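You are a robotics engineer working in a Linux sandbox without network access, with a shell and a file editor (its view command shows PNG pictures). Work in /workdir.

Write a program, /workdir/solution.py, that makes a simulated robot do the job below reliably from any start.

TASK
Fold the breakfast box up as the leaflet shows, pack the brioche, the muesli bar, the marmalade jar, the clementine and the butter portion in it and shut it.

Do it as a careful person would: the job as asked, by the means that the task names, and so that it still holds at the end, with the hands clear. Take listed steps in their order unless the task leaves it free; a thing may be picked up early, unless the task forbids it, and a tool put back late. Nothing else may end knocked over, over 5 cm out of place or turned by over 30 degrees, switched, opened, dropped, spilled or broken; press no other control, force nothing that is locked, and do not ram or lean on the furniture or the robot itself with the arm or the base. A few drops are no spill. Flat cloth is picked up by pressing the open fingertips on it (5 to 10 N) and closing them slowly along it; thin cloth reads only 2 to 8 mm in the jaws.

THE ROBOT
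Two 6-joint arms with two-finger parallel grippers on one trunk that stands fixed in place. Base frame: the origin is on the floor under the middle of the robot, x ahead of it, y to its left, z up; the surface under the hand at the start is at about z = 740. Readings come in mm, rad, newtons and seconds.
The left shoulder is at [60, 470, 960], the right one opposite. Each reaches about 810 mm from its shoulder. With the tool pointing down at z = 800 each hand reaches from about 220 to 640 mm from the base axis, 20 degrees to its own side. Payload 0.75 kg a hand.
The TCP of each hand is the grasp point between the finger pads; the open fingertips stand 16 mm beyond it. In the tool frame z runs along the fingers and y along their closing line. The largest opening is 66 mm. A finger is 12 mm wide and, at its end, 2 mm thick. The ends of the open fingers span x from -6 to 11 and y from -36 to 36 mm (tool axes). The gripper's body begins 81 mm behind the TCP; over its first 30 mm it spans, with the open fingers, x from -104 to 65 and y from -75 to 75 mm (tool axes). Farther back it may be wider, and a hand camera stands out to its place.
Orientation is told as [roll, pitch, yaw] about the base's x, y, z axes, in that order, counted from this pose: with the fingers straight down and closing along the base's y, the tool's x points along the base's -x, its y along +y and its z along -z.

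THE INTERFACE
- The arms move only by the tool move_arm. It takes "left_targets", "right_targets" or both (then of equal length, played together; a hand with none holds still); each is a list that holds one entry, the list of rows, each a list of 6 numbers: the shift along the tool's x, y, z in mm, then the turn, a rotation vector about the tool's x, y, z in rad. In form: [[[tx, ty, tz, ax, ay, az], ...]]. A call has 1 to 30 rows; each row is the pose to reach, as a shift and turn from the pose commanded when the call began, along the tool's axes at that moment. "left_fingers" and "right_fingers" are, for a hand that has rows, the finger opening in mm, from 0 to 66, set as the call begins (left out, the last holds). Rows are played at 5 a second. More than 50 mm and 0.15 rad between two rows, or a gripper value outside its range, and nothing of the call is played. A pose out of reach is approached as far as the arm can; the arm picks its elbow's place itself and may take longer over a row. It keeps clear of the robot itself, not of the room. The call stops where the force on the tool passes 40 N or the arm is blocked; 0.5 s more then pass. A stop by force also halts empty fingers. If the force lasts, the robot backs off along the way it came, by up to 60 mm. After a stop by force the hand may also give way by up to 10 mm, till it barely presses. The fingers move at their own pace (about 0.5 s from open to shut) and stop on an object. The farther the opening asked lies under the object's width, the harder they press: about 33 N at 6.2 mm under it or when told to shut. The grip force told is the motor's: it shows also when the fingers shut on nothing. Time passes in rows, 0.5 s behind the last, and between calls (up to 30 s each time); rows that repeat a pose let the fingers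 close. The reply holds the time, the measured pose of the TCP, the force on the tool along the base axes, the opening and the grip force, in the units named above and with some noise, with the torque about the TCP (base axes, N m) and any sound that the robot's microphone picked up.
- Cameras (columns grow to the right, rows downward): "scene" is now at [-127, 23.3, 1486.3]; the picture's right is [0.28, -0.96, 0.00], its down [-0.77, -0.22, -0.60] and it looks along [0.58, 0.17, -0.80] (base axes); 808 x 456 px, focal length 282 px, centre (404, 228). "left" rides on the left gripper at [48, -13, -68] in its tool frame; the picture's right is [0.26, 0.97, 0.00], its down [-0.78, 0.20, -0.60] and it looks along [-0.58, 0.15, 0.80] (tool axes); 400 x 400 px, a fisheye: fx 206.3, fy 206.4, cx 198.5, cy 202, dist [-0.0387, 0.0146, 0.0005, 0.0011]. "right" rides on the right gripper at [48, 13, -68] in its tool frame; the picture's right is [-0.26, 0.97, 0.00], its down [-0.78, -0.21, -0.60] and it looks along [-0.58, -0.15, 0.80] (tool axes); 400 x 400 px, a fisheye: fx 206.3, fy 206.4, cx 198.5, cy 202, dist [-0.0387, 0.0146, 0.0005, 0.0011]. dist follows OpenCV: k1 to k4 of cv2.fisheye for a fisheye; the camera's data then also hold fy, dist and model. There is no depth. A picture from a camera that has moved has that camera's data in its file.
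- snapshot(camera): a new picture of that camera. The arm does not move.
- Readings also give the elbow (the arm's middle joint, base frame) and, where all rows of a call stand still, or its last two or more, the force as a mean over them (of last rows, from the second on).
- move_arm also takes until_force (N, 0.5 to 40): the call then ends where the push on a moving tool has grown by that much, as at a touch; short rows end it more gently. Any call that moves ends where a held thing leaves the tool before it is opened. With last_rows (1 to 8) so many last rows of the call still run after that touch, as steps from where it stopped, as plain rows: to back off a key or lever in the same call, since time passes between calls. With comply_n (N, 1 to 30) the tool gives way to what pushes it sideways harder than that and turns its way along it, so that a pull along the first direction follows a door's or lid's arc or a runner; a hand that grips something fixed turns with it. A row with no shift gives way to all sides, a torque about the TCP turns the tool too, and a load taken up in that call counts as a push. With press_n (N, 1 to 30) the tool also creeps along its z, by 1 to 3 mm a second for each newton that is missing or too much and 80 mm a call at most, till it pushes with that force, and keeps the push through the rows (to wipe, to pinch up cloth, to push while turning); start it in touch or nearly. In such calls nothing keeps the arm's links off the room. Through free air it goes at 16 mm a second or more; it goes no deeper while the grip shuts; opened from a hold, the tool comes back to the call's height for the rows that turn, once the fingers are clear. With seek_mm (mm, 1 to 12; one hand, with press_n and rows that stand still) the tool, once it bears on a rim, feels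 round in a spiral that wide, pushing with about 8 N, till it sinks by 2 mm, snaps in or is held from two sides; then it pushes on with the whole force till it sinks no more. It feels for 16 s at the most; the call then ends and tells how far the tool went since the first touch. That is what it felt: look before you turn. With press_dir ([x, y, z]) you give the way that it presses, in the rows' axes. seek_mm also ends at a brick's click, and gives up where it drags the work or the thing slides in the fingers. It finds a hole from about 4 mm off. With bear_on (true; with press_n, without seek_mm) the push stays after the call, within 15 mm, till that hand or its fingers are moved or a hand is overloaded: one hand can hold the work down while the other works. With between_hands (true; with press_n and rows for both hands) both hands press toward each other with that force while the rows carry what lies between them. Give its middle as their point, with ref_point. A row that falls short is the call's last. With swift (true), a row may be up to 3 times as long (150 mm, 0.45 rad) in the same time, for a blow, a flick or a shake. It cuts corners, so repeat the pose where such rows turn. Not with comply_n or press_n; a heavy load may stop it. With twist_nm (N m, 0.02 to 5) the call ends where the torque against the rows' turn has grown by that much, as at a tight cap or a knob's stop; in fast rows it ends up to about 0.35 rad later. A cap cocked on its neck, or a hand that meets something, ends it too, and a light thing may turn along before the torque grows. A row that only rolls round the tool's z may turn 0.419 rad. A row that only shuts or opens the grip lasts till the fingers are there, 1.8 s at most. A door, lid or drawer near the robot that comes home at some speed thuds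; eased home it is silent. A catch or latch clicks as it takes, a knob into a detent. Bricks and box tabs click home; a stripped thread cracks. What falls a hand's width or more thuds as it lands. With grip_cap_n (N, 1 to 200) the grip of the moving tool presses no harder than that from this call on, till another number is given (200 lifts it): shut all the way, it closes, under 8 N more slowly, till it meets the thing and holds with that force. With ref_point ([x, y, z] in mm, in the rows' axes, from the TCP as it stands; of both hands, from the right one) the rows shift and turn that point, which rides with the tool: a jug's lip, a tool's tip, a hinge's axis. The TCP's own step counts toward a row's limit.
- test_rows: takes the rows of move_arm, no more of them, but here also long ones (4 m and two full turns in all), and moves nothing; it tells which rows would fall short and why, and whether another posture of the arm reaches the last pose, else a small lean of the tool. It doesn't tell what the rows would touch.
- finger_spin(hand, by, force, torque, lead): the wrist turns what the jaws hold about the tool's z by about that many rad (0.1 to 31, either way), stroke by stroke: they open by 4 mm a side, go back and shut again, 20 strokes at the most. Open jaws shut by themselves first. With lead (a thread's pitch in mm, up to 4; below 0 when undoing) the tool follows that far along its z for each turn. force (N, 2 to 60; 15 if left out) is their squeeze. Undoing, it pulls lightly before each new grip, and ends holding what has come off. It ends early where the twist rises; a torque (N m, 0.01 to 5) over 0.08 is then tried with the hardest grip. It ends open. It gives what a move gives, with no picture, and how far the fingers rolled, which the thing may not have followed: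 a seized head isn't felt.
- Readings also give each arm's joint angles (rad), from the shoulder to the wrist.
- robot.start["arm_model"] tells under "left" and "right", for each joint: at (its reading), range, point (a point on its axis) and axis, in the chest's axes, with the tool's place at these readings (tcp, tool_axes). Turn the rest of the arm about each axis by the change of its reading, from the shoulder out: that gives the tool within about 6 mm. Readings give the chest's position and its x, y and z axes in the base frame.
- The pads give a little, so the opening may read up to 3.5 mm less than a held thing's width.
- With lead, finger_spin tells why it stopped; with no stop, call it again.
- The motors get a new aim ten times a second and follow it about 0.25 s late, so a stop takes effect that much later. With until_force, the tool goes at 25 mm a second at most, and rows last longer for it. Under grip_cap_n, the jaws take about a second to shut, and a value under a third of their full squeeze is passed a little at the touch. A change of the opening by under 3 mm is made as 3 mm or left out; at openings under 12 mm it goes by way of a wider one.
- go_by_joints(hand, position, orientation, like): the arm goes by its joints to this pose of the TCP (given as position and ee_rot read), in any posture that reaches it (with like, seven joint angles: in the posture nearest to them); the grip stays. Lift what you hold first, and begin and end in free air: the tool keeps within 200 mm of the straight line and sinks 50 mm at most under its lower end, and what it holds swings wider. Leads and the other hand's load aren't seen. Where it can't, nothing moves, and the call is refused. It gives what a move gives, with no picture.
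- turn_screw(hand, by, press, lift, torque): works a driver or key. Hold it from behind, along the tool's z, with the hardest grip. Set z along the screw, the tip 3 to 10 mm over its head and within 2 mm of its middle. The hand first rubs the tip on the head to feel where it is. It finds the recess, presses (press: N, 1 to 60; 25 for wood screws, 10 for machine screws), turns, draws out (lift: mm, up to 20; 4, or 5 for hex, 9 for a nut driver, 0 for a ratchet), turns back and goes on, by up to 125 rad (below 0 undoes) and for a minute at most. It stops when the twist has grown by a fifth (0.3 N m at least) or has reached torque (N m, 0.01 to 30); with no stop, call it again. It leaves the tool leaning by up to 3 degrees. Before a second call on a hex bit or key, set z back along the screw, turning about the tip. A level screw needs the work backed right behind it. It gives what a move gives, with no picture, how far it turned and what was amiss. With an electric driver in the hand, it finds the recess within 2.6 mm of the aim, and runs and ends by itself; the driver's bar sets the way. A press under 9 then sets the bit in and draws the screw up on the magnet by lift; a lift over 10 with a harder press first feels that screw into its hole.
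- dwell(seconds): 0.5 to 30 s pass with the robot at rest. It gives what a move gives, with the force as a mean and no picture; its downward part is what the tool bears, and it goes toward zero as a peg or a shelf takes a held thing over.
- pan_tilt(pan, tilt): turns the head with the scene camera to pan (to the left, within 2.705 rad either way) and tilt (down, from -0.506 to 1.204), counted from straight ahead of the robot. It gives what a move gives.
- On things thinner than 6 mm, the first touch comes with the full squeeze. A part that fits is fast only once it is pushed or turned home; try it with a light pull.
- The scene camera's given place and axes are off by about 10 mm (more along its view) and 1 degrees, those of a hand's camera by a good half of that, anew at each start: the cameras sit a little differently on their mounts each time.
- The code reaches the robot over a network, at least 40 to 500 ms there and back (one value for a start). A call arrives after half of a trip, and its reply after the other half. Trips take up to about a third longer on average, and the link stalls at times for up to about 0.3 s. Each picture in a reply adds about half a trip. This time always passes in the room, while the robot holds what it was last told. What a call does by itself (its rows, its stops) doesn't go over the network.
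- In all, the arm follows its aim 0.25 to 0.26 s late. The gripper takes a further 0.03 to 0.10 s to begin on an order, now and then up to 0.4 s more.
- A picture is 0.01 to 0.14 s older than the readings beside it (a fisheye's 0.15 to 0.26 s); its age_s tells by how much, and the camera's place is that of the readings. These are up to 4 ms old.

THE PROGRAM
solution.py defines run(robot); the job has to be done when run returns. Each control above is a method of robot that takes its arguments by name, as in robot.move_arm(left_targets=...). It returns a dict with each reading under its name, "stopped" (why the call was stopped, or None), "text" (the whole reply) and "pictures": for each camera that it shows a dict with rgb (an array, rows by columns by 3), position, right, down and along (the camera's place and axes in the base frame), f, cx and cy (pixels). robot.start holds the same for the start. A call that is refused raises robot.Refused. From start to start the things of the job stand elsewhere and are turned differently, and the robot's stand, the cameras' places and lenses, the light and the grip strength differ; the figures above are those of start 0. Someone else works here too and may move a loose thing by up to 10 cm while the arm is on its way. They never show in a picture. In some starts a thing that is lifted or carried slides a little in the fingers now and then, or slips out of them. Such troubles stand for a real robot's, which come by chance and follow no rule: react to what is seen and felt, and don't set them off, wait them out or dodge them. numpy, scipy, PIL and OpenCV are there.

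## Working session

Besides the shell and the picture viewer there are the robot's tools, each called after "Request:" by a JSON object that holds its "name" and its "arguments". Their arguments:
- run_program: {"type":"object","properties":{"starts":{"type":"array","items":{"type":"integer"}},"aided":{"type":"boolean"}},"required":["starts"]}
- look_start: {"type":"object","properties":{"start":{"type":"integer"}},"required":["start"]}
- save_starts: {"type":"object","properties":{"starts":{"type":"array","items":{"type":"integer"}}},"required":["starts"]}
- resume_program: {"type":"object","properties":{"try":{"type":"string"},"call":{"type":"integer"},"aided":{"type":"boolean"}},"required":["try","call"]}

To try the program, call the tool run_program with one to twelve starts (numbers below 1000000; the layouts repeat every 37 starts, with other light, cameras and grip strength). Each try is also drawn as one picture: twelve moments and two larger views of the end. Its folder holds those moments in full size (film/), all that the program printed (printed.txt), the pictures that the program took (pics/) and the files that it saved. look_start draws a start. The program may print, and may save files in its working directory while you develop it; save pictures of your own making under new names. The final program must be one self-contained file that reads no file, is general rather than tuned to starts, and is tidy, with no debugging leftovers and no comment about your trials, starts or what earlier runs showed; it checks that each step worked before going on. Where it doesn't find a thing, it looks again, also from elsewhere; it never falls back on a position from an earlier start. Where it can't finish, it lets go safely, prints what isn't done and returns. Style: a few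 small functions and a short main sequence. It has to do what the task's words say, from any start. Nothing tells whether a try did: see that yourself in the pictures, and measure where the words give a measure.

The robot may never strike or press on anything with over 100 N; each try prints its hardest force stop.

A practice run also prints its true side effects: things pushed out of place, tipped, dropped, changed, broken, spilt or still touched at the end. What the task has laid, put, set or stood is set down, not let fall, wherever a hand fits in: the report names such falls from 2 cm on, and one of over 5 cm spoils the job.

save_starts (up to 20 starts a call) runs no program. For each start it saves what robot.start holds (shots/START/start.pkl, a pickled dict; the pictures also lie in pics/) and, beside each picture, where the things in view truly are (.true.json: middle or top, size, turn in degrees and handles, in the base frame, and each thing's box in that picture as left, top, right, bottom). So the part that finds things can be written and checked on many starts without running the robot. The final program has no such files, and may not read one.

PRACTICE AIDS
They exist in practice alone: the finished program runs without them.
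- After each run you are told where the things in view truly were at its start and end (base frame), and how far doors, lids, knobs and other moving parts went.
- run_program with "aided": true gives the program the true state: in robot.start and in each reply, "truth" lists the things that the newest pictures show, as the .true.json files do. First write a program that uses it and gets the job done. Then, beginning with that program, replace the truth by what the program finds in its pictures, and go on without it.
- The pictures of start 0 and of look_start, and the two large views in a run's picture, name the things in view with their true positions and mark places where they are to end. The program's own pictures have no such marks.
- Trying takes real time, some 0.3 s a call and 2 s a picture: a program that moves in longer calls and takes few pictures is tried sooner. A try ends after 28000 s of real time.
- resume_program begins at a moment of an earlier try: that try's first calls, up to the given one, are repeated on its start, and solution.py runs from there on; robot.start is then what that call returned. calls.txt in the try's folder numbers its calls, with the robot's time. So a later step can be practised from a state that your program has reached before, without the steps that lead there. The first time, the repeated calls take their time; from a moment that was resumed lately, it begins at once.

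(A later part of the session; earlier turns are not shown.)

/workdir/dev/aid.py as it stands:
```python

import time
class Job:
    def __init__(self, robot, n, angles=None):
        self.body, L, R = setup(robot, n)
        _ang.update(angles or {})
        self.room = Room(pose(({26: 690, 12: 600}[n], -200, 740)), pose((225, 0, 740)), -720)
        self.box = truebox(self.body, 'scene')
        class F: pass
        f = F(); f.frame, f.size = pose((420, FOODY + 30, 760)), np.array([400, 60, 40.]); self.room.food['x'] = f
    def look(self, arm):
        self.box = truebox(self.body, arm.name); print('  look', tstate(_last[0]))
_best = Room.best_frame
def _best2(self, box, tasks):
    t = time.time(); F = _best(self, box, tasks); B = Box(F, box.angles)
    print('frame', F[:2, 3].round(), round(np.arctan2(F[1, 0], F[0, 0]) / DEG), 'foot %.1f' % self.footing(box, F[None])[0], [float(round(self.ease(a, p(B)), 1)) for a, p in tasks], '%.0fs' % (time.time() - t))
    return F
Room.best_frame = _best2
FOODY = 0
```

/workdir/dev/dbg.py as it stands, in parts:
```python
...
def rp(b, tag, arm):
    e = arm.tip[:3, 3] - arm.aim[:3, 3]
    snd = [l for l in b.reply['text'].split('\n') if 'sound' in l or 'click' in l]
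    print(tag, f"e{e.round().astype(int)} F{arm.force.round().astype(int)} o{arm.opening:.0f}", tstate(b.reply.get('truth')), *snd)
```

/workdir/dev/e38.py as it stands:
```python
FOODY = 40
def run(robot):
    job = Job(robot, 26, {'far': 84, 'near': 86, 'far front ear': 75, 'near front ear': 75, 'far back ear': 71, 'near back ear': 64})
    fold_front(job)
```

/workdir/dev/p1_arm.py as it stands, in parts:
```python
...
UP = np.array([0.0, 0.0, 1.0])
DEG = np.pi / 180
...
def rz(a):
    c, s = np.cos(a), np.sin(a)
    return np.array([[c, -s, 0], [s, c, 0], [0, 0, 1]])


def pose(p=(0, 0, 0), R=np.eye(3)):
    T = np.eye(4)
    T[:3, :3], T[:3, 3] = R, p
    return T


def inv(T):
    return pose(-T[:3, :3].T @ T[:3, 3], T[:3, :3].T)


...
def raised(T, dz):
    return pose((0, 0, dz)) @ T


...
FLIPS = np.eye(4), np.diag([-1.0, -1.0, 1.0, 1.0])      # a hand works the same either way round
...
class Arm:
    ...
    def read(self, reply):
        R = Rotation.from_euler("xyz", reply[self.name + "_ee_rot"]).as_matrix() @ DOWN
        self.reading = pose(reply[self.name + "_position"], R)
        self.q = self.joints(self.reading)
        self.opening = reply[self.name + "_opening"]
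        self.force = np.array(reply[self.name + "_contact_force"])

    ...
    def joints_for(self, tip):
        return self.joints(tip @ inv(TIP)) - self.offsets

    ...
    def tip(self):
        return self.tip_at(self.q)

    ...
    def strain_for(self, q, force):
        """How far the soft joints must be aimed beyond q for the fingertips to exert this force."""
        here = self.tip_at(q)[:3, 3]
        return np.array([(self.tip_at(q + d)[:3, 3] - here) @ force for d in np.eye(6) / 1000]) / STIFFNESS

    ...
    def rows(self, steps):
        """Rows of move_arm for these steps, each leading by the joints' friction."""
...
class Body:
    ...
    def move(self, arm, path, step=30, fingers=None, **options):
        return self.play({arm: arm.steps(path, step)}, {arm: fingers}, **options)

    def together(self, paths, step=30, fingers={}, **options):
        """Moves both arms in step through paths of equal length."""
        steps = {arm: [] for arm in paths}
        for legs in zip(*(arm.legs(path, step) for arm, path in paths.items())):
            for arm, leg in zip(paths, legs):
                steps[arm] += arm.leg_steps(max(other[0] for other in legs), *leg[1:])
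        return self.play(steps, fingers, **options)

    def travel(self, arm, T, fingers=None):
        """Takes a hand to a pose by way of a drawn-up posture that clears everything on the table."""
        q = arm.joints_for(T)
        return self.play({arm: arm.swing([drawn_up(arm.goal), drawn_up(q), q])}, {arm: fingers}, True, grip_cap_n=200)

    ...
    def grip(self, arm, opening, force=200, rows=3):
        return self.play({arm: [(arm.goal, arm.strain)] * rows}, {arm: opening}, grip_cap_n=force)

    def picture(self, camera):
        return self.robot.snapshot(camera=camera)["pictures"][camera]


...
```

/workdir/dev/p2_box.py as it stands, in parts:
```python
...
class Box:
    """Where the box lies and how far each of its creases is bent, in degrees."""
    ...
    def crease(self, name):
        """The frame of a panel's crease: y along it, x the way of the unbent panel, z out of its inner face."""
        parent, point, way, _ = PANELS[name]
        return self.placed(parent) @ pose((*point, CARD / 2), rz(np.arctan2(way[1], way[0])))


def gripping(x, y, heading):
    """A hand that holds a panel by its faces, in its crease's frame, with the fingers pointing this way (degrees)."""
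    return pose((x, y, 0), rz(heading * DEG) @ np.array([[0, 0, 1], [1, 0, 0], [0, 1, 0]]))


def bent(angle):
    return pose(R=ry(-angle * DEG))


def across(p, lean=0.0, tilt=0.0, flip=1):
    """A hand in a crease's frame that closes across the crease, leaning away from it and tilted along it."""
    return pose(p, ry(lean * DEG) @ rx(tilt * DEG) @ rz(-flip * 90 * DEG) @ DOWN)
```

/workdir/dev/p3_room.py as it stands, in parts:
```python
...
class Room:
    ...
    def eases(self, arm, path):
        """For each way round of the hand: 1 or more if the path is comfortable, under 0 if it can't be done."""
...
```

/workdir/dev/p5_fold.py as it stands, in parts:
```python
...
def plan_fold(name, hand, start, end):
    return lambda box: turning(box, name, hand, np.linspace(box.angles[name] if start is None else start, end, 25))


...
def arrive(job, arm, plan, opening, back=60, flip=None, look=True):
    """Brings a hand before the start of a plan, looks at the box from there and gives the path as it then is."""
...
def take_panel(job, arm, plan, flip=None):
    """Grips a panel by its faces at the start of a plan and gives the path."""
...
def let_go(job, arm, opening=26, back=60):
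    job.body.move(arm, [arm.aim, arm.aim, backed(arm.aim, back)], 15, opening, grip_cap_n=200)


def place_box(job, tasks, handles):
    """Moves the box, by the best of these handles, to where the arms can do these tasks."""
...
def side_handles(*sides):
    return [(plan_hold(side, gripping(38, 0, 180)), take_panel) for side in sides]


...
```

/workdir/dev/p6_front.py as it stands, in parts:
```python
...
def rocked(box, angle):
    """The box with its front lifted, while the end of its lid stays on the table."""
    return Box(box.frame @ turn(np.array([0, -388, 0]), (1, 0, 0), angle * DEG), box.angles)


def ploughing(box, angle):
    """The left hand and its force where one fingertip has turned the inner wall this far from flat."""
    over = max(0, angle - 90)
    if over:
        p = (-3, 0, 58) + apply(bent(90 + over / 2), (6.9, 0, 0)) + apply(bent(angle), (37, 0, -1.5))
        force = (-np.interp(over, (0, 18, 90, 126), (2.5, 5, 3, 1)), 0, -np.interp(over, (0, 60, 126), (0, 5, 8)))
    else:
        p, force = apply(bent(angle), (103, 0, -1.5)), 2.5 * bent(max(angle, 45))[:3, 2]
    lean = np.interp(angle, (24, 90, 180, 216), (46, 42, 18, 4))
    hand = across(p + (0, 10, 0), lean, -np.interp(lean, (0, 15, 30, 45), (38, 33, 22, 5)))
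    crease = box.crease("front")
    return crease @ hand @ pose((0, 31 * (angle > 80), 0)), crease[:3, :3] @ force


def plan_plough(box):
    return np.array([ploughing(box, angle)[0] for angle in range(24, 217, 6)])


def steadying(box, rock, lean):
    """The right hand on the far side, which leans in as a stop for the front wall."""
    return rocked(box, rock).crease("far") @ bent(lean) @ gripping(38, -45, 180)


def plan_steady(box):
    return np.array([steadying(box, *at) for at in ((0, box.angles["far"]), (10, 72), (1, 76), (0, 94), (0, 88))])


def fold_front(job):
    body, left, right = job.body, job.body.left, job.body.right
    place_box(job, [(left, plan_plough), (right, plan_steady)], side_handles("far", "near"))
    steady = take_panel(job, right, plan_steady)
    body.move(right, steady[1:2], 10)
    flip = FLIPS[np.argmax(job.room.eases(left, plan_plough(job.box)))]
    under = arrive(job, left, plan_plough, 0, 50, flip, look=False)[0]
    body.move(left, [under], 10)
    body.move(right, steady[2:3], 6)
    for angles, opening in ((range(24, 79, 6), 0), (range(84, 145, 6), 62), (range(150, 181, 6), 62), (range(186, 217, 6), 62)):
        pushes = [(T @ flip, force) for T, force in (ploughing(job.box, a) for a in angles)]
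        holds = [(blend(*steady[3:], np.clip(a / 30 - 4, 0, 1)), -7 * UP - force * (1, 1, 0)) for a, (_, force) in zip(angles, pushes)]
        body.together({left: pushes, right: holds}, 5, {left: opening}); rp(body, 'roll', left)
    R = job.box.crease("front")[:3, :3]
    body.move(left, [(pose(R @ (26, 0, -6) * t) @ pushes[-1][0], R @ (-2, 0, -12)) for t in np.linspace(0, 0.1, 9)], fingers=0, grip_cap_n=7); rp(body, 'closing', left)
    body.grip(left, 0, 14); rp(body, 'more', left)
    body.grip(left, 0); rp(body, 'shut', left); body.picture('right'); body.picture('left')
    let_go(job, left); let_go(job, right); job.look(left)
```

Request:
{"name": "resume_program", "arguments": {"try": "062_start26", "call": 197, "aided": true}}

```text
start 26: the program ran to its end; ended at 562 s after 17 calls; force stops 0; side effects: bb box inner is still touched; picture: runs/063_start26/film.png
truly, at the start (base frame, mm): breakfast box middle [423.0, -117.0, 741.0], turned 168.0 degrees; brioche middle [413.0, 219.0, 757.0], turned -7.0 degrees; breakfast box inside top [422.0, -119.0, 743.0], turned 168.0 degrees; muesli bar middle [411.0, 337.0, 749.0], turned 127.0 degrees; marmalade jar middle [664.0, 177.0, 760.0], turned 74.0 degrees; clementine middle [554.0, 393.0, 759.0], turned 70.0 degrees; butter portion middle [271.0, 197.0, 748.0], turned 11.0 degrees; breakfast box right side middle [295.0, -90.0, 741.0], turned to 0.0 degrees (shut 90.0, open 0.0); breakfast box right front ear middle [320.0, 30.0, 741.0], turned to -0.0 degrees (shut 90.0, open 0.0); breakfast box right back ear middle [270.0, -210.0, 741.0], turned to 0.0 degrees (shut 90.0, open 0.0); breakfast box front wall middle [449.0, 6.0, 741.0], turned to -0.0 degrees (shut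 90.0, open 0.0); breakfast box wall top middle [455.0, 38.0, 741.0], turned to -0.0 degrees (shut 90.0, open 0.0); breakfast box back wall middle [397.0, -240.0, 741.0], turned to -0.0 degrees (shut 90.0, open 0.0); breakfast box inner wall middle [462.0, 69.0, 741.0], turned to -0.0 degrees (shut 90.0, open 0.0); breakfast box right lid wing middle [254.0, -337.0, 741.0], turned to 0.0 degrees (shut 90.0, open 0.0); breakfast box left side middle [551.0, -144.0, 741.0], turned to 0.0 degrees (shut 90.0, open 0.0)
truly, at the end (base frame, mm): breakfast box middle [348.0, -205.0, 741.0], turned 173.0 degrees; brioche middle [413.0, 219.0, 757.0], turned -7.0 degrees; breakfast box inside top [348.0, -207.0, 743.0], turned 173.0 degrees; muesli bar middle [411.0, 337.0, 749.0], turned 127.0 degrees; marmalade jar middle [664.0, 177.0, 760.0], turned 74.0 degrees; clementine middle [554.0, 393.0, 759.0], turned 70.0 degrees; butter portion middle [271.0, 197.0, 748.0], turned 11.0 degrees; breakfast box wall top middle [360.0, -106.0, 802.0], turned to 40.8 degrees (shut 90.0, open 0.0); breakfast box inner wall middle [357.0, -131.0, 789.0], turned to 87.8 degrees (shut 90.0, open 0.0); breakfast box front wall middle [360.0, -107.0, 771.0], turned to 84.1 degrees (shut 90.0, open 0.0); breakfast box left side middle [450.0, -217.0, 771.0], turned to 87.9 degrees (shut 90.0, open 0.0); breakfast box right side middle [246.0, -193.0, 771.0], turned to 87.9 degrees (shut 90.0, open 0.0); breakfast box left back ear middle [410.0, -316.0, 772.0], turned to 70.9 degrees (shut 90.0, open 0.0); breakfast box right back ear middle [260.0, -302.0, 771.0], turned to 64.3 degrees (shut 90.0, open 0.0); breakfast box back wall middle [334.0, -330.0, 742.0], turned to 0.1 degrees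 (shut 90.0, open 0.0); breakfast box lid middle [319.0, -450.0, 742.0], turned to -0.2 degrees (shut 90.0, open 0.0)
truly, parts that move: breakfast box right side turns from 90 (shut) to 0 (open) degrees: 0 at the start, 0 to 88 on the way, 87.9 at the end; breakfast box right front ear turns from 90 (shut) to 0 (open) degrees: -0 at the start, -0 to 90 on the way, 90 at the end; breakfast box right back ear turns from 90 (shut) to 0 (open) degrees: 0 at the start, 0 to 64.3 on the way, 64.3 at the end; breakfast box front wall turns from 90 (shut) to 0 (open) degrees: -0 at the start, -0 to 90.5 on the way, 84.1 at the end; breakfast box wall top turns from 90 (shut) to 0 (open) degrees: -0 at the start, -0 to 61.2 on the way, 40.8 at the end; breakfast box back wall turns from 90 (shut) to 0 (open) degrees: -0 at the start, -2.7 to 0.1 on the way, 0.1 at the end; breakfast box inner wall turns from 90 (shut) to 0 (open) degrees: -0 at the start, -0 to 123 on the way, 87.8 at the end; breakfast box right lid wing turns from 90 (shut) to 0 (open) degrees: 0 at the start, 0 to 0.2 on the way, 0.2 at the end
  look box[356, -206, 743] -4 t1 top=59 inner=120 front=90 far=88 nearFE=90 farBE=71 near=88 nearBE=64 
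[3.9 3.8]
  look box[364, -201, 746] -4 t3 back=-3 
14 e[9 6 0] F[ 2 -3  5] o9 box[365, -201, 746] -4 t3 
8.6
8 e[9 5 0] F[0 7 4] o9 box[365, -201, 745] -4 t2 
9.0
0 e[-2  6  1] F[-1  0  3] o10 box[351, -205, 743] -5 t1 
8.6
5 e[-2  6  1] F[ 1  0 10] o10 box[351, -205, 743] -5 t1 
8.6
10 e[-2  5  1] F[ 0 -2 15] o10 box[351, -205, 743] -5 t1 back=-1 
8.6
15 e[-2  5  0] F[ 1  0 18] o10 box[351, -205, 742] -6 t0 top=61 inner=119 
9.0
20 e[-2  4  0] F[ 5  4 23] o10 box[351, -205, 742] -6 t0 
9.0
  look box[351, -205, 742] -6 t0 
nts allow a turn about the tool's z of: [0.698, -4.014]
chest position: [-0.3, 0.1, 960.0]
chest axes: [[1.0, 0.0, 0.0002], [0.0, 1.0, -0.0001], [-0.0002, 0.0001, 1.0]]
head pan, tilt: [-0.452, 0.901]
  look box[347, -209, 750] -7 t1 
  look box[348, -205, 741] -7 t0 top=41 inner=88 front=84
```

```bash
cd /workdir; cat > dev/e39.py <<'EOF'
FOODY = 40
def run(robot):
    job = Job(robot, 26, {'far': 87, 'near': 85, 'far front ear': 90, 'near front ear': 90, 'far back ear': 71, 'near back ear': 64})
    b = job.body; L, R = b.left, b.right
    H = job.box.crease('far')
    b.move(R, [(H @ bent(6) @ inv(H) @ R.aim, -6 * UP)] * 2, 5); rp(b, 'far', R)
    let_go(job, R); job.look(R)
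    plan = plan_fold('near', gripping(38, 45, 180), None, 97); print(job.room.eases(R, plan(job.box)))
    path = take_panel(job, R, plan)
    for i in (12, 24):
        b.move(R, [(path[i], -6 * UP)] * 3, 5); rp(b, 'near', R); print(L.opening)
    job.look(R)
    for cap in (10, 14, 20, 200, 200):
        b.grip(L, 0, cap, rows=8); rp(b, cap, L)
    b.grip(L, 40); job.look(R)
EOF
./mk dev/e39.py
```

```text
(no output)
```

Request:
{"name": "resume_program", "arguments": {"try": "061_start26", "call": 190, "aided": true}}

```text
start 26: the program ran to its end; ended at 548 s after 18 calls; force stops 0; side effects: bb box inner is still touched; bb box right side is still touched; picture: runs/064_start26/film.png
truly, at the start (base frame, mm): breakfast box middle [423.0, -117.0, 741.0], turned 168.0 degrees; brioche middle [413.0, 219.0, 757.0], turned -7.0 degrees; breakfast box inside top [422.0, -119.0, 743.0], turned 168.0 degrees; muesli bar middle [411.0, 337.0, 749.0], turned 127.0 degrees; marmalade jar middle [664.0, 177.0, 760.0], turned 74.0 degrees; clementine middle [554.0, 393.0, 759.0], turned 70.0 degrees; butter portion middle [271.0, 197.0, 748.0], turned 11.0 degrees; breakfast box right side middle [295.0, -90.0, 741.0], turned to 0.0 degrees (shut 90.0, open 0.0); breakfast box right front ear middle [320.0, 30.0, 741.0], turned to -0.0 degrees (shut 90.0, open 0.0); breakfast box right back ear middle [270.0, -210.0, 741.0], turned to 0.0 degrees (shut 90.0, open 0.0); breakfast box front wall middle [449.0, 6.0, 741.0], turned to -0.0 degrees (shut 90.0, open 0.0); breakfast box wall top middle [455.0, 38.0, 741.0], turned to -0.0 degrees (shut 90.0, open 0.0); breakfast box back wall middle [397.0, -240.0, 741.0], turned to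 -0.0 degrees (shut 90.0, open 0.0); breakfast box inner wall middle [462.0, 69.0, 741.0], turned to -0.0 degrees (shut 90.0, open 0.0); breakfast box right lid wing middle [254.0, -337.0, 741.0], turned to 0.0 degrees (shut 90.0, open 0.0); breakfast box left side middle [551.0, -144.0, 741.0], turned to 0.0 degrees (shut 90.0, open 0.0)
truly, at the end (base frame, mm): breakfast box middle [355.0, -201.0, 741.0], turned 176.0 degrees; brioche middle [413.0, 219.0, 757.0], turned -7.0 degrees; breakfast box inside top [355.0, -203.0, 743.0], turned 176.0 degrees; muesli bar middle [411.0, 337.0, 749.0], turned 127.0 degrees; marmalade jar middle [664.0, 177.0, 760.0], turned 74.0 degrees; clementine middle [554.0, 393.0, 759.0], turned 70.0 degrees; butter portion middle [271.0, 197.0, 748.0], turned 11.0 degrees; breakfast box inner wall middle [361.0, -123.0, 781.0], turned to 104.0 degrees (shut 90.0, open 0.0); breakfast box wall top middle [362.0, -104.0, 802.0], turned to 42.9 degrees (shut 90.0, open 0.0); breakfast box front wall middle [362.0, -103.0, 771.0], turned to 87.3 degrees (shut 90.0, open 0.0); breakfast box right side middle [255.0, -194.0, 771.0], turned to 91.6 degrees (shut 90.0, open 0.0); breakfast box right back ear middle [274.0, -302.0, 770.0], turned to 64.3 degrees (shut 90.0, open 0.0); breakfast box left front ear middle [434.0, -113.0, 771.0], turned to 89.4 degrees (shut 90.0, open 0.0); breakfast box back wall middle [347.0, -326.0, 741.0], turned to 0.0 degrees (shut 90.0, open 0.0); breakfast box left side middle [457.0, -208.0, 771.0], turned to 89.1 degrees (shut 90.0, open 0.0); breakfast box left back ear middle [422.0, -309.0, 771.0], turned to 70.9 degrees (shut 90.0, open 0.0)
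truly, parts that move: breakfast box right side turns from 90 (shut) to 0 (open) degrees: 0 at the start, 0 to 91.6 on the way, 91.6 at the end; breakfast box right front ear turns from 90 (shut) to 0 (open) degrees: -0 at the start, -0 to 96.7 on the way, 90 at the end; breakfast box right back ear turns from 90 (shut) to 0 (open) degrees: 0 at the start, 0 to 64.3 on the way, 64.3 at the end; breakfast box front wall turns from 90 (shut) to 0 (open) degrees: -0 at the start, -0 to 90.9 on the way, 87.3 at the end; breakfast box wall top turns from 90 (shut) to 0 (open) degrees: -0 at the start, -0 to 57.6 on the way, 42.9 at the end; breakfast box back wall turns from 90 (shut) to 0 (open) degrees: -0 at the start, -0.2 to 2.5 on the way, 0 at the end; breakfast box inner wall turns from 90 (shut) to 0 (open) degrees: -0 at the start, -0 to 128.4 on the way, 104 at the end; breakfast box right lid wing turns from 90 (shut) to 0 (open) degrees: 0 at the start, 0 to 0.2 on the way, 0.2 at the end
far e[-2  0  0] F[4 6 8] o2 box[355, -201, 741] -3 t0 top=32 inner=106 front=89 far=92 farBE=71 nearFE=89 farFE=90 near=84 
  look box[355, -200, 742] -4 t0 top=34 inner=111 far=90 nearBE=64 
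[1.5 1.5]
  look box[355, -200, 742] -4 t0 inner=121 near=87 
near e[-5 -1 -2] F[-6 -4 10] o3 box[353, -201, 741] -4 t0 inner=124 top=36 
18.4
near e[-4 -1 -2] F[-5 -3 10] o3 box[355, -201, 741] -4 t0 inner=128 near=92 
15.5
  look box[355, -201, 741] -4 t0 
10 e[-1  7 -9] F[ 3 -6  2] o14 box[355, -201, 741] -4 t0 top=39 
14 e[ -1   8 -10] F[ 2 -8  2] o13 box[355, -201, 741] -4 t0 top=42 
20 e[ -1  10 -10] F[-1  7  2] o10 box[355, -201, 741] -4 t0 inner=124 top=52 
200 e[ -1  10 -11] F[-1  5  2] o9 box[355, -201, 741] -4 t0 inner=122 top=56 
200 e[  0  10 -11] F[-2  5  1] o8 box[355, -201, 741] -4 t0 top=58 
  look box[355, -201, 741] -4 t0 inner=104 top=43 front=87
```

```bash
cd /workdir; python - <<'EOF'
s=open('dev/p6_front.py').read()
s=s.replace("p + (0, 10, 0)","p + (0, 50, 0)")
s=s[:s.index("def steadying")]+'''def plan_steady(box):
    """The right hand rocks the box by its near side, sets it down and holds that side upright."""
    return np.array([rocked(box, rock).crease("near") @ bent(lean) @ gripping(38, 55, 192)
                     for rock, lean in ((0, box.angles["near"]), (8, 72), (1, 76), (0, 91))])


def fold_front(job):
    body, left, right = job.body, job.body.left, job.body.right
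    place_box(job, [(left, plan_plough), (right, plan_steady)], side_handles("far", "near"))
    steady = take_panel(job, right, plan_steady)
    body.move(right, steady[1:2], 10)
    flip = FLIPS[np.argmax(job.room.eases(left, plan_plough(job.box)))]
    under = arrive(job, left, plan_plough, 0, 50, flip, look=False)[0]
    body.move(left, [under], 10); body.picture('scene')
    body.move(right, steady[2:3], 6)
    for angles, opening in ((range(24, 79, 6), 0), (range(84, 145, 6), 62), (range(150, 181, 6), 62), (range(186, 217, 6), 62)):
        pushes = [(T @ flip, force) for T, force in (ploughing(job.box, a) for a in angles)]
        holds = [(steady[3], -7 * UP - force * (1, 1, 0)) for _, force in pushes]
        body.together({left: pushes, right: holds}, 5, {left: opening}); rp(body, 'roll', left)
    let_go(job, right); rp(body, 'alone', left)
    path = take_panel(job, right, plan_fold("far", gripping(38, -10, 180), None, 94))
    body.move(right, [(T, -6 * UP) for T in path[4::5]]); rp(body, 'far', left); body.picture('scene')
    R = job.box.crease("front")[:3, :3]
    body.move(left, [(pose(R @ (0, 0, -6) * t) @ pushes[-1][0], R @ (-2, 0, -12)) for t in np.linspace(0, 1, 9)], fingers=0, grip_cap_n=7); rp(body, 'closing', left)
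    for cap in (7, 7, 14, 14, 200):
        body.grip(left, 0, cap, 8); rp(body, cap, left)
    body.grip(left, 40); job.look(right)
'''
open('dev/p6_front.py','w').write(s)
EOF
./mk dev/e38.py
```

```text
(no output)
```

Request:
{"name": "resume_program", "arguments": {"try": "054_start26", "call": 168, "aided": true}}

```text
start 26: the program ran to its end; ended at 554 s after 39 calls; force stops 0; side effects: bb box front is still touched; bb box roll is still touched; bb box left side is still touched; bb box inner is still touched; bb box right side is still touched; picture: runs/065_start26/film.png
truly, at the start (base frame, mm): breakfast box middle [423.0, -117.0, 741.0], turned 168.0 degrees; brioche middle [413.0, 219.0, 757.0], turned -7.0 degrees; breakfast box inside top [422.0, -119.0, 743.0], turned 168.0 degrees; muesli bar middle [411.0, 337.0, 749.0], turned 127.0 degrees; marmalade jar middle [664.0, 177.0, 760.0], turned 74.0 degrees; clementine middle [554.0, 393.0, 759.0], turned 70.0 degrees; butter portion middle [271.0, 197.0, 748.0], turned 11.0 degrees; breakfast box right side middle [295.0, -90.0, 741.0], turned to 0.0 degrees (shut 90.0, open 0.0); breakfast box right front ear middle [320.0, 30.0, 741.0], turned to -0.0 degrees (shut 90.0, open 0.0); breakfast box right back ear middle [270.0, -210.0, 741.0], turned to 0.0 degrees (shut 90.0, open 0.0); breakfast box front wall middle [449.0, 6.0, 741.0], turned to -0.0 degrees (shut 90.0, open 0.0); breakfast box wall top middle [455.0, 38.0, 741.0], turned to -0.0 degrees (shut 90.0, open 0.0); breakfast box back wall middle [397.0, -240.0, 741.0], turned to -0.0 degrees (shut 90.0, open 0.0); breakfast box inner wall middle [462.0, 69.0, 741.0], turned to -0.0 degrees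 (shut 90.0, open 0.0); breakfast box right lid wing middle [254.0, -337.0, 741.0], turned to 0.0 degrees (shut 90.0, open 0.0); breakfast box left side middle [551.0, -144.0, 741.0], turned to 0.0 degrees (shut 90.0, open 0.0)
truly, at the end (base frame, mm): breakfast box middle [425.0, -223.0, 741.0], turned 158.0 degrees; brioche middle [413.0, 219.0, 757.0], turned -7.0 degrees; breakfast box inside top [425.0, -224.0, 743.0], turned 158.0 degrees; muesli bar middle [411.0, 337.0, 749.0], turned 127.0 degrees; marmalade jar middle [664.0, 177.0, 760.0], turned 74.0 degrees; clementine middle [554.0, 393.0, 759.0], turned 70.0 degrees; butter portion middle [271.0, 197.0, 748.0], turned 11.0 degrees; breakfast box left side middle [518.0, -261.0, 771.0], turned to 92.0 degrees (shut 90.0, open 0.0); breakfast box front wall middle [464.0, -129.0, 770.0], turned to 80.8 degrees (shut 90.0, open 0.0); breakfast box wall top middle [466.0, -125.0, 802.0], turned to 7.4 degrees (shut 90.0, open 0.0); breakfast box inner wall middle [455.0, -149.0, 816.0], turned to 70.8 degrees (shut 90.0, open 0.0); breakfast box right side middle [328.0, -182.0, 770.0], turned to 82.0 degrees (shut 90.0, open 0.0); breakfast box left back ear middle [453.0, -345.0, 770.0], turned to 70.9 degrees (shut 90.0, open 0.0); breakfast box left front ear middle [527.0, -163.0, 769.0], turned to 89.4 degrees (shut 90.0, open 0.0); breakfast box back wall middle [377.0, -339.0, 741.0], turned to 0.0 degrees (shut 90.0, open 0.0); breakfast box right back ear middle [312.0, -290.0, 774.0], turned to 64.3 degrees (shut 90.0, open 0.0)
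truly, parts that move: breakfast box right side turns from 90 (shut) to 0 (open) degrees: 0 at the start, 0 to 91.1 on the way, 82 at the end; breakfast box right front ear turns from 90 (shut) to 0 (open) degrees: -0 at the start, -0 to 90.1 on the way, 89 at the end; breakfast box right back ear turns from 90 (shut) to 0 (open) degrees: 0 at the start, 0 to 64.3 on the way, 64.3 at the end; breakfast box front wall turns from 90 (shut) to 0 (open) degrees: -0 at the start, -0.5 to 90.5 on the way, 80.8 at the end; breakfast box wall top turns from 90 (shut) to 0 (open) degrees: -0 at the start, -0 to 36.3 on the way, 7.4 at the end; breakfast box back wall turns from 90 (shut) to 0 (open) degrees: -0 at the start, -0 to 2.6 on the way, 0 at the end; breakfast box inner wall turns from 90 (shut) to 0 (open) degrees: -0 at the start, -0 to 105.8 on the way, 70.8 at the end; breakfast box right lid wing turns from 90 (shut) to 0 (open) degrees: 0 at the start, 0 to 0.2 on the way, 0.2 at the end
frame [ 425. -220.] -21 foot 0.8 [0.7, 0.9, 2.7] 0s
  look box[424, -272, 742] 19 t0 far=84 farBE=71 farFE=75 nearFE=75 nearBE=64 near=87 
  look box[425, -222, 742] -20 t0 
frame [ 425. -222.] -20 foot 0.8 [0.6, 0.8, 2.6] 0s
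  look box[425, -222, 742] -20 t0 
roll e[ 0 -3  1] F[-8  9  1] o0 box[426, -223, 741] -20 t0 inner=6 near=91 top=7 nearFE=89 front=76 farFE=86 
roll e[ 1 -1 -2] F[-4 12  4] o61 box[427, -223, 741] -21 t0 top=36 inner=26 front=90 farFE=96 
roll e[ 2 -1  1] F[-3 12  9] o61 box[427, -224, 741] -21 t0 top=26 inner=70 farFE=94 
roll e[ 4 -6 11] F[-1  6 14] o62 box[427, -225, 741] -21 t0 top=21 inner=92 farFE=90 far=81 
alone e[-2 -6  2] F[ 2 -5  7] o62 box[427, -225, 741] -21 t0 inner=98 top=25 front=89 near=90 far=82 
  look box[427, -224, 741] -21 t0 inner=106 top=30 far=84 
far e[ -8  -3 -11] F[ 0 -3  2] o62 box[425, -223, 741] -22 t0 far=92 inner=100 front=83 top=27 
closing e[-13  -3 -10] F[ 0 -3 12] o48 box[425, -222, 741] -22 t0 top=15 inner=63 near=84 
7 e[-13  -3 -10] F[ 0 -3 13] o48 box[425, -222, 741] -22 t0 
7 e[-13  -3 -10] F[-1 -3 12] o48 box[425, -222, 741] -22 t0 
14 e[-12  -2 -10] F[ 0 -5 15] o46 box[425, -222, 741] -22 t0 front=81 top=13 inner=66 near=82 
14 e[-12  -2 -10] F[ 0 -5 14] o46 box[425, -223, 741] -22 t0 
200 e[-12  -2 -10] F[-7 12 15] o45 box[425, -223, 741] -22 t0 top=7 inner=71 
  look box[425, -223, 741] -22 t0
```

```bash
cd /workdir; sed -n '185,192p' runs/065_start26/calls.txt | tr '\n' ';'; cat > dev/e39.py <<'EOF'
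FOODY = 40
def adopt(arm, T, force):
    T = T @ max(FLIPS, key=lambda f: (T @ f)[:3, 0] @ arm.tip[:3, 0])
    q = arm.joints_for(T); arm.rows([(q, arm.strain_for(q, force))]); return T
def run(robot):
    job = Job(robot, 26, {'far': 80, 'near': 91, 'far front ear': 90, 'near front ear': 90, 'far back ear': 71, 'near back ear': 64})
    b = job.body; L, R = b.left, b.right
    box = Box(pose((425, -222, 740), rz(-20 * DEG)), job.box.angles)
    T, f = ploughing(box, 180); flip = inv(T) @ adopt(L, T, f)
    adopt(R, plan_steady(box)[3], -7 * UP - f * (1, 1, 0))
    b.move(L, [(ploughing(box, 186)[0] @ flip, -7 * UP)], 5); b.move(R, [R.aim]); rp(b, 'stay', L)
    let_go(job, R); rp(b, 'alone', L)
    path = take_panel(job, R, plan_fold("far", gripping(38, -10, 180), None, 92)); rp(b, 'took', L)
    b.move(R, [(T, -6 * UP) for T in path[4::5]]); rp(b, 'far', L); b.picture('scene')
    for a in (198, 210, 222):
        T, f = ploughing(box, a); b.move(L, [(T @ flip, f)], 5); rp(b, a, L)
    W = box.crease("front")[:3, :3]
    b.move(L, [(pose(W @ (18, 0, -4) * t) @ T @ flip, W @ (-2, 0, -8 - 4 * t)) for t in np.linspace(0, 1, 6)], fingers=0, grip_cap_n=12); rp(b, 'closing', L)
    for cap in (12, 20, 200):
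        b.grip(L, 0, cap, 8); rp(b, cap, L)
    b.grip(L, 14); rp(b, 'open', L); b.grip(L, 30); job.look(R)
EOF
./mk dev/e39.py
```

```text
185 500.6 s snapshot;186 502.9 s move_arm;187 509.7 s move_arm;188 510.8 s move_arm;189 515.1 s move_arm;190 517.1 s move_arm;191 519.0 s move_arm;192 521.2 s move_arm;
```

Request:
{"name": "resume_program", "arguments": {"try": "065_start26", "call": 190, "aided": true}}

```text
start 26: the program ran to its end; ended at 554 s after 21 calls; force stops 0; side effects: bb box left side is still touched; bb box inner is still touched; picture: runs/066_start26/film.png
truly, at the start (base frame, mm): breakfast box middle [423.0, -117.0, 741.0], turned 168.0 degrees; brioche middle [413.0, 219.0, 757.0], turned -7.0 degrees; breakfast box inside top [422.0, -119.0, 743.0], turned 168.0 degrees; muesli bar middle [411.0, 337.0, 749.0], turned 127.0 degrees; marmalade jar middle [664.0, 177.0, 760.0], turned 74.0 degrees; clementine middle [554.0, 393.0, 759.0], turned 70.0 degrees; butter portion middle [271.0, 197.0, 748.0], turned 11.0 degrees; breakfast box right side middle [295.0, -90.0, 741.0], turned to 0.0 degrees (shut 90.0, open 0.0); breakfast box right front ear middle [320.0, 30.0, 741.0], turned to -0.0 degrees (shut 90.0, open 0.0); breakfast box right back ear middle [270.0, -210.0, 741.0], turned to 0.0 degrees (shut 90.0, open 0.0); breakfast box front wall middle [449.0, 6.0, 741.0], turned to -0.0 degrees (shut 90.0, open 0.0); breakfast box wall top middle [455.0, 38.0, 741.0], turned to -0.0 degrees (shut 90.0, open 0.0); breakfast box back wall middle [397.0, -240.0, 741.0], turned to -0.0 degrees (shut 90.0, open 0.0); breakfast box inner wall middle [462.0, 69.0, 741.0], turned to -0.0 degrees (shut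 90.0, open 0.0); breakfast box right lid wing middle [254.0, -337.0, 741.0], turned to 0.0 degrees (shut 90.0, open 0.0); breakfast box left side middle [551.0, -144.0, 741.0], turned to 0.0 degrees (shut 90.0, open 0.0)
truly, at the end (base frame, mm): breakfast box middle [425.0, -227.0, 741.0], turned 160.0 degrees; brioche middle [413.0, 219.0, 757.0], turned -7.0 degrees; breakfast box inside top [424.0, -229.0, 743.0], turned 160.0 degrees; muesli bar middle [411.0, 337.0, 749.0], turned 127.0 degrees; marmalade jar middle [664.0, 177.0, 760.0], turned 74.0 degrees; clementine middle [554.0, 393.0, 759.0], turned 70.0 degrees; butter portion middle [271.0, 197.0, 748.0], turned 11.0 degrees; breakfast box left side middle [519.0, -262.0, 771.0], turned to 91.8 degrees (shut 90.0, open 0.0); breakfast box front wall middle [463.0, -122.0, 767.0], turned to 59.0 degrees (shut 90.0, open 0.0); breakfast box wall top middle [468.0, -108.0, 795.0], turned to 17.1 degrees (shut 90.0, open 0.0); breakfast box inner wall middle [463.0, -123.0, 821.0], turned to 49.7 degrees (shut 90.0, open 0.0); breakfast box left back ear middle [458.0, -349.0, 770.0], turned to 70.9 degrees (shut 90.0, open 0.0); breakfast box left front ear middle [524.0, -163.0, 770.0], turned to 88.7 degrees (shut 90.0, open 0.0); breakfast box right side middle [323.0, -191.0, 770.0], turned to 76.6 degrees (shut 90.0, open 0.0); breakfast box back wall middle [382.0, -346.0, 741.0], turned to -0.0 degrees (shut 90.0, open 0.0); breakfast box right back ear middle [311.0, -299.0, 776.0], turned to 64.3 degrees (shut 90.0, open 0.0)
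truly, parts that move: breakfast box right side turns from 90 (shut) to 0 (open) degrees: 0 at the start, 0 to 91.1 on the way, 76.6 at the end; breakfast box right front ear turns from 90 (shut) to 0 (open) degrees: -0 at the start, -0 to 90.1 on the way, 89.5 at the end; breakfast box right back ear turns from 90 (shut) to 0 (open) degrees: 0 at the start, 0 to 64.3 on the way, 64.3 at the end; breakfast box front wall turns from 90 (shut) to 0 (open) degrees: -0 at the start, -0.5 to 90.5 on the way, 59 at the end; breakfast box wall top turns from 90 (shut) to 0 (open) degrees: -0 at the start, -0 to 36.3 on the way, 17.1 at the end; breakfast box back wall turns from 90 (shut) to 0 (open) degrees: -0 at the start, -0.1 to 2.6 on the way, -0 at the end; breakfast box inner wall turns from 90 (shut) to 0 (open) degrees: -0 at the start, -0 to 83.4 on the way, 49.7 at the end; breakfast box right lid wing turns from 90 (shut) to 0 (open) degrees: 0 at the start, 0 to 0.2 on the way, 0.2 at the end
stay e[ 1  1 -2] F[-4  6  6] o62 box[426, -224, 742] -20 t0 nearFE=90 top=27 near=91 inner=79 nearBE=64 front=89 farFE=91 far=81 
alone e[ 2  2 -4] F[-2  6  5] o62 box[426, -224, 741] -20 t0 top=29 inner=81 
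  look box[426, -224, 741] -20 t0 inner=83 near=89 farBE=71 farFE=89 
took e[ 2  3 -6] F[-2  4  5] o62 box[426, -224, 741] -20 t0 
far e[ 2  3 -6] F[-2  4  5] o62 box[426, -224, 741] -21 t0 far=92 
198 e[ -8   0 -14] F[-6 15  2] o62 box[425, -225, 741] -20 t0 front=68 top=15 inner=50 
210 e[ -3   5 -16] F[-6 14  3] o62 box[425, -225, 741] -20 t0 front=61 near=87 
222 e[ -2   4 -13] F[-4 11  4] o62 box[425, -225, 741] -20 t0 front=58 inner=52 
closing e[-10   0 -12] F[ 1 -3  1] o28 box[424, -226, 742] -20 t0 front=61 top=17 near=78 
12 e[ -9   2 -13] F[ 2 -7  2] o26 box[425, -227, 741] -20 t0 front=58 
20 e[ -8   1 -12] F[ 1 -6  3] o25 box[425, -227, 742] -20 t0 inner=50 
200 e[ -8   1 -12] F[ 1 -6  3] o25 box[425, -227, 742] -20 t0 
open e[ -8   1 -11] F[ 1 -6  3] o25 box[425, -227, 742] -20 t0 
  look box[425, -227, 741] -20 t0
```

```bash
cd /workdir; tail -4 runs/064_start26/calls.txt | tr '\n' ';'; sed -n '/^def adopt/,/return T/p' dev/e39.py >> dev/aid.py; cat > dev/e39.py <<'EOF'
FOODY = 40
def run(robot):
    job = Job(robot, 26, {'far': 87, 'near': 85, 'far front ear': 90, 'near front ear': 90, 'far back ear': 71, 'near back ear': 64})
    b = job.body; L, R = b.left, b.right
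    b.move(L, [(L.aim, -5 * UP)])
    let_go(job, R); job.look(R)
    def at(z, u=55): return job.box.crease('front') @ across((-6, -u, z), -8) @ pose(R=rz(90 * DEG))
    flip = FLIPS[np.argmax(job.room.eases(R, np.array([at(100), at(63)])))]
    b.travel(R, at(100) @ flip, 10); job.look(R)
    b.move(R, [at(70) @ flip], 5, free=True)
    for f in (10, 20, 26):
        b.move(R, [(at(63) @ flip, -UP * f)] * 4, 5); rp(b, f, R); print(L.opening)
    for cap in (14, 8, 4):
        b.grip(L, 0, cap, rows=8); rp(b, cap, L); print(L.opening)
    for w in (13, 17, 30):
        b.grip(L, w, 200, rows=4); rp(b, w, L); print(L.opening)
    b.move(R, [at(100) @ flip], 10); job.look(R)
EOF
./mk dev/e39.py
```

```text
205 544.0 s move_arm;206 546.4 s move_arm;207 547.9 s move_arm;208 548.2 s snapshot;
```

Request:
{"name": "resume_program", "arguments": {"try": "064_start26", "call": 206, "aided": true}}

```text
start 26: the program ran to its end; ended at 579 s after 18 calls; force stops 3, the hardest at 42 N; side effects: bb box front is still touched; bb box inner is still touched; picture: runs/067_start26/film.png
truly, at the start (base frame, mm): breakfast box middle [423.0, -117.0, 741.0], turned 168.0 degrees; brioche middle [413.0, 219.0, 757.0], turned -7.0 degrees; breakfast box inside top [422.0, -119.0, 743.0], turned 168.0 degrees; muesli bar middle [411.0, 337.0, 749.0], turned 127.0 degrees; marmalade jar middle [664.0, 177.0, 760.0], turned 74.0 degrees; clementine middle [554.0, 393.0, 759.0], turned 70.0 degrees; butter portion middle [271.0, 197.0, 748.0], turned 11.0 degrees; breakfast box right side middle [295.0, -90.0, 741.0], turned to 0.0 degrees (shut 90.0, open 0.0); breakfast box right front ear middle [320.0, 30.0, 741.0], turned to -0.0 degrees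 (shut 90.0, open 0.0); breakfast box right back ear middle [270.0, -210.0, 741.0], turned to 0.0 degrees (shut 90.0, open 0.0); breakfast box front wall middle [449.0, 6.0, 741.0], turned to -0.0 degrees (shut 90.0, open 0.0); breakfast box wall top middle [455.0, 38.0, 741.0], turned to -0.0 degrees (shut 90.0, open 0.0); breakfast box back wall middle [397.0, -240.0, 741.0], turned to -0.0 degrees (shut 90.0, open 0.0); breakfast box inner wall middle [462.0, 69.0, 741.0], turned to -0.0 degrees (shut 90.0, open 0.0); breakfast box right lid wing middle [254.0, -337.0, 741.0], turned to 0.0 degrees (shut 90.0, open 0.0); breakfast box left side middle [551.0, -144.0, 741.0], turned to 0.0 degrees (shut 90.0, open 0.0)
truly, at the end (base frame, mm): breakfast box middle [359.0, -185.0, 742.0], turned 179.0 degrees; brioche middle [413.0, 219.0, 757.0], turned -7.0 degrees; breakfast box inside top [359.0, -186.0, 744.0], turned 179.0 degrees; muesli bar middle [411.0, 337.0, 749.0], turned 127.0 degrees; marmalade jar middle [664.0, 177.0, 760.0], turned 74.0 degrees; clementine middle [554.0, 393.0, 759.0], turned 70.0 degrees; butter portion middle [271.0, 197.0, 748.0], turned 11.0 degrees; breakfast box inner wall middle [360.0, -103.0, 779.0], turned to 110.4 degrees (shut 90.0, open 0.0); breakfast box front wall middle [360.0, -88.0, 772.0], turned to 88.7 degrees (shut 90.0, open 0.0); breakfast box wall top middle [360.0, -90.0, 803.0], turned to 47.0 degrees (shut 90.0, open 0.0); breakfast box left side middle [460.0, -186.0, 771.0], turned to 89.6 degrees (shut 90.0, open 0.0); breakfast box right side middle [257.0, -184.0, 771.0], turned to 90.1 degrees (shut 90.0, open 0.0); breakfast box left back ear middle [431.0, -289.0, 771.0], turned to 70.9 degrees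 (shut 90.0, open 0.0); breakfast box right back ear middle [282.0, -290.0, 771.0], turned to 64.3 degrees (shut 90.0, open 0.0); breakfast box back wall middle [357.0, -310.0, 742.0], turned to 0.1 degrees (shut 90.0, open 0.0); breakfast box lid middle [356.0, -431.0, 741.0], turned to 0.1 degrees (shut 90.0, open 0.0)
truly, parts that move: breakfast box right side turns from 90 (shut) to 0 (open) degrees: 0 at the start, 0 to 91.6 on the way, 90.1 at the end; breakfast box right front ear turns from 90 (shut) to 0 (open) degrees: -0 at the start, -0 to -0 on the way, -0 at the end; breakfast box right back ear turns from 90 (shut) to 0 (open) degrees: 0 at the start, 0 to 64.3 on the way, 64.3 at the end; breakfast box front wall turns from 90 (shut) to 0 (open) degrees: -0 at the start, -0 to 90.5 on the way, 88.7 at the end; breakfast box wall top turns from 90 (shut) to 0 (open) degrees: -0 at the start, -0 to 61.2 on the way, 47 at the end; breakfast box back wall turns from 90 (shut) to 0 (open) degrees: -0 at the start, -3.5 to 0.3 on the way, 0.1 at the end; breakfast box inner wall turns from 90 (shut) to 0 (open) degrees: -0 at the start, -0 to 128.4 on the way, 110.4 at the end; breakfast box right lid wing turns from 90 (shut) to 0 (open) degrees: 0 at the start, 0 to 0.2 on the way, 0.2 at the end
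  look box[355, -201, 743] -4 t1 inner=120 front=90 top=59 near=92 nearBE=64 far=90 farBE=71 
  look box[355, -201, 749] -4 t4 back=-3 
  !! stopped in row 7 (right hand): the force on the tool passed its limit at 40 N (the readings are from after the stop) (hand on the other arm); the commanded pose
10 e[13  8 36] F[-4 -6 38] o10 box[360, -194, 746] -2 t3 inner=118 top=61 lid=-2 
8.3
  !! stopped in row 2 (right hand): the force on the tool passed its limit at 42 N (the readings are from after the stop) (hand on the other arm); the commanded pose
20 e[0 0 0] F[1 2 4] o10 box[360, -194, 746] -2 t3 
8.3
  !! stopped in row 8 (right hand): the force on the tool passed its limit at 40 N (the readings are from after the stop) (hand on the other arm); the commanded pose
26 e[0 0 0] F[-1 -1  1] o10 box[359, -194, 746] -2 t3 
8.3
14 e[  0   8 -20] F[ 1 -4  2] o9 box[359, -194, 746] -2 t3 
8.6
8 e[  0   8 -20] F[ 1 -5  1] o9 box[359, -194, 746] -2 t3 
8.6
4 e[  0   8 -20] F[ 2 -4  1] o9 box[359, -194, 745] -2 t2 
9.0
13 e[ -1   8 -20] F[  4 -10   2] o12 box[358, -192, 741] -2 t0 inner=121 top=55 back=0 
12.2
17 e[ -1   9 -20] F[-2  7  2] o17 box[359, -190, 741] -1 t0 top=52 lid=-0 
16.6
30 e[ -1   9 -20] F[-1  6  1] o31 box[359, -190, 741] -1 t0 inner=114 top=50 
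30.6
  look box[359, -185, 742] -1 t0 inner=110 front=89 top=47
```

```bash
cd /workdir; python - <<'EOF'
s=open('dev/p6_front.py').read()
s=s.replace("31 * (angle > 80)","22 * (angle > 80)").replace("gripping(38, 55, 192)","gripping(38, 65, 195)")
s=s.replace("(2.5, 5, 3, 1)","(2.5, 5, 3, 2)").replace("p = (-3, 0, 58)","p = (0, 0, 58)")
s=s[:s.index("    for angles, opening in")]+'''    for angles, opening in ((range(24, 79, 6), 0), (range(84, 145, 6), 44), (range(150, 187, 6), 44)):
        pushes = [(T @ flip, force) for T, force in (ploughing(job.box, a) for a in angles)]
        holds = [(steady[3], -7 * UP - force * (1, 1, 0)) for _, force in pushes]
        if angles[0] == 150: body.grip(left, 44, 5, 1)
        body.together({left: pushes, right: holds}, 5, {left: opening}); rp(body, 'roll', left)
    box = job.box
    let_go(job, right); rp(body, 'alone', left)
    path = take_panel(job, right, plan_fold("far", gripping(38, -10, 180), None, 92))
    body.move(right, [(T, -6 * UP) for T in path[4::5]]); rp(body, 'far', left); body.picture('scene')
    for a in (198, 210, 222):
        T, f = ploughing(box, a); body.move(left, [(T @ flip, f)] * 3, 5); rp(body, a, left)
    R = job.box.crease("front")[:3, :3]
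    body.move(left, [(pose(R @ (10, 0, -4) * t) @ T @ flip, R @ (-2, 0, -8 - 4 * t)) for t in np.linspace(0, 1, 6)], fingers=0, grip_cap_n=10); rp(body, 'closing', left)
    for cap in (10, 14, 20):
        body.grip(left, 0, cap, 8); rp(body, cap, left)
    b, L, R = body, left, right
    let_go(job, R)
    def at(z, u=82): return job.box.crease('front') @ across((-6, -u, z), -8) @ pose(R=rz(90 * DEG))
    flip = FLIPS[np.argmax(job.room.eases(R, np.array([at(100), at(63)])))]
    b.move(R, [raised(R.aim, 20), at(110, 130) @ flip, at(100) @ flip], fingers=8); job.look(R)
    b.move(R, [at(70) @ flip], 5, free=True)
    for f in (10, 20):
        b.move(R, [(at(63) @ flip, -UP * f)] * 4, 5); rp(b, f, R); print(L.opening)
    for w in (0, 13, 17, 30):
        b.grip(L, w, 5 + w * 5, rows=6); rp(b, w, L); print(L.opening)
    b.move(R, [at(100) @ flip], 10); job.look(R)
'''
open('dev/p6_front.py','w').write(s)
EOF
./mk dev/e38.py
```

```text
(no output)
```

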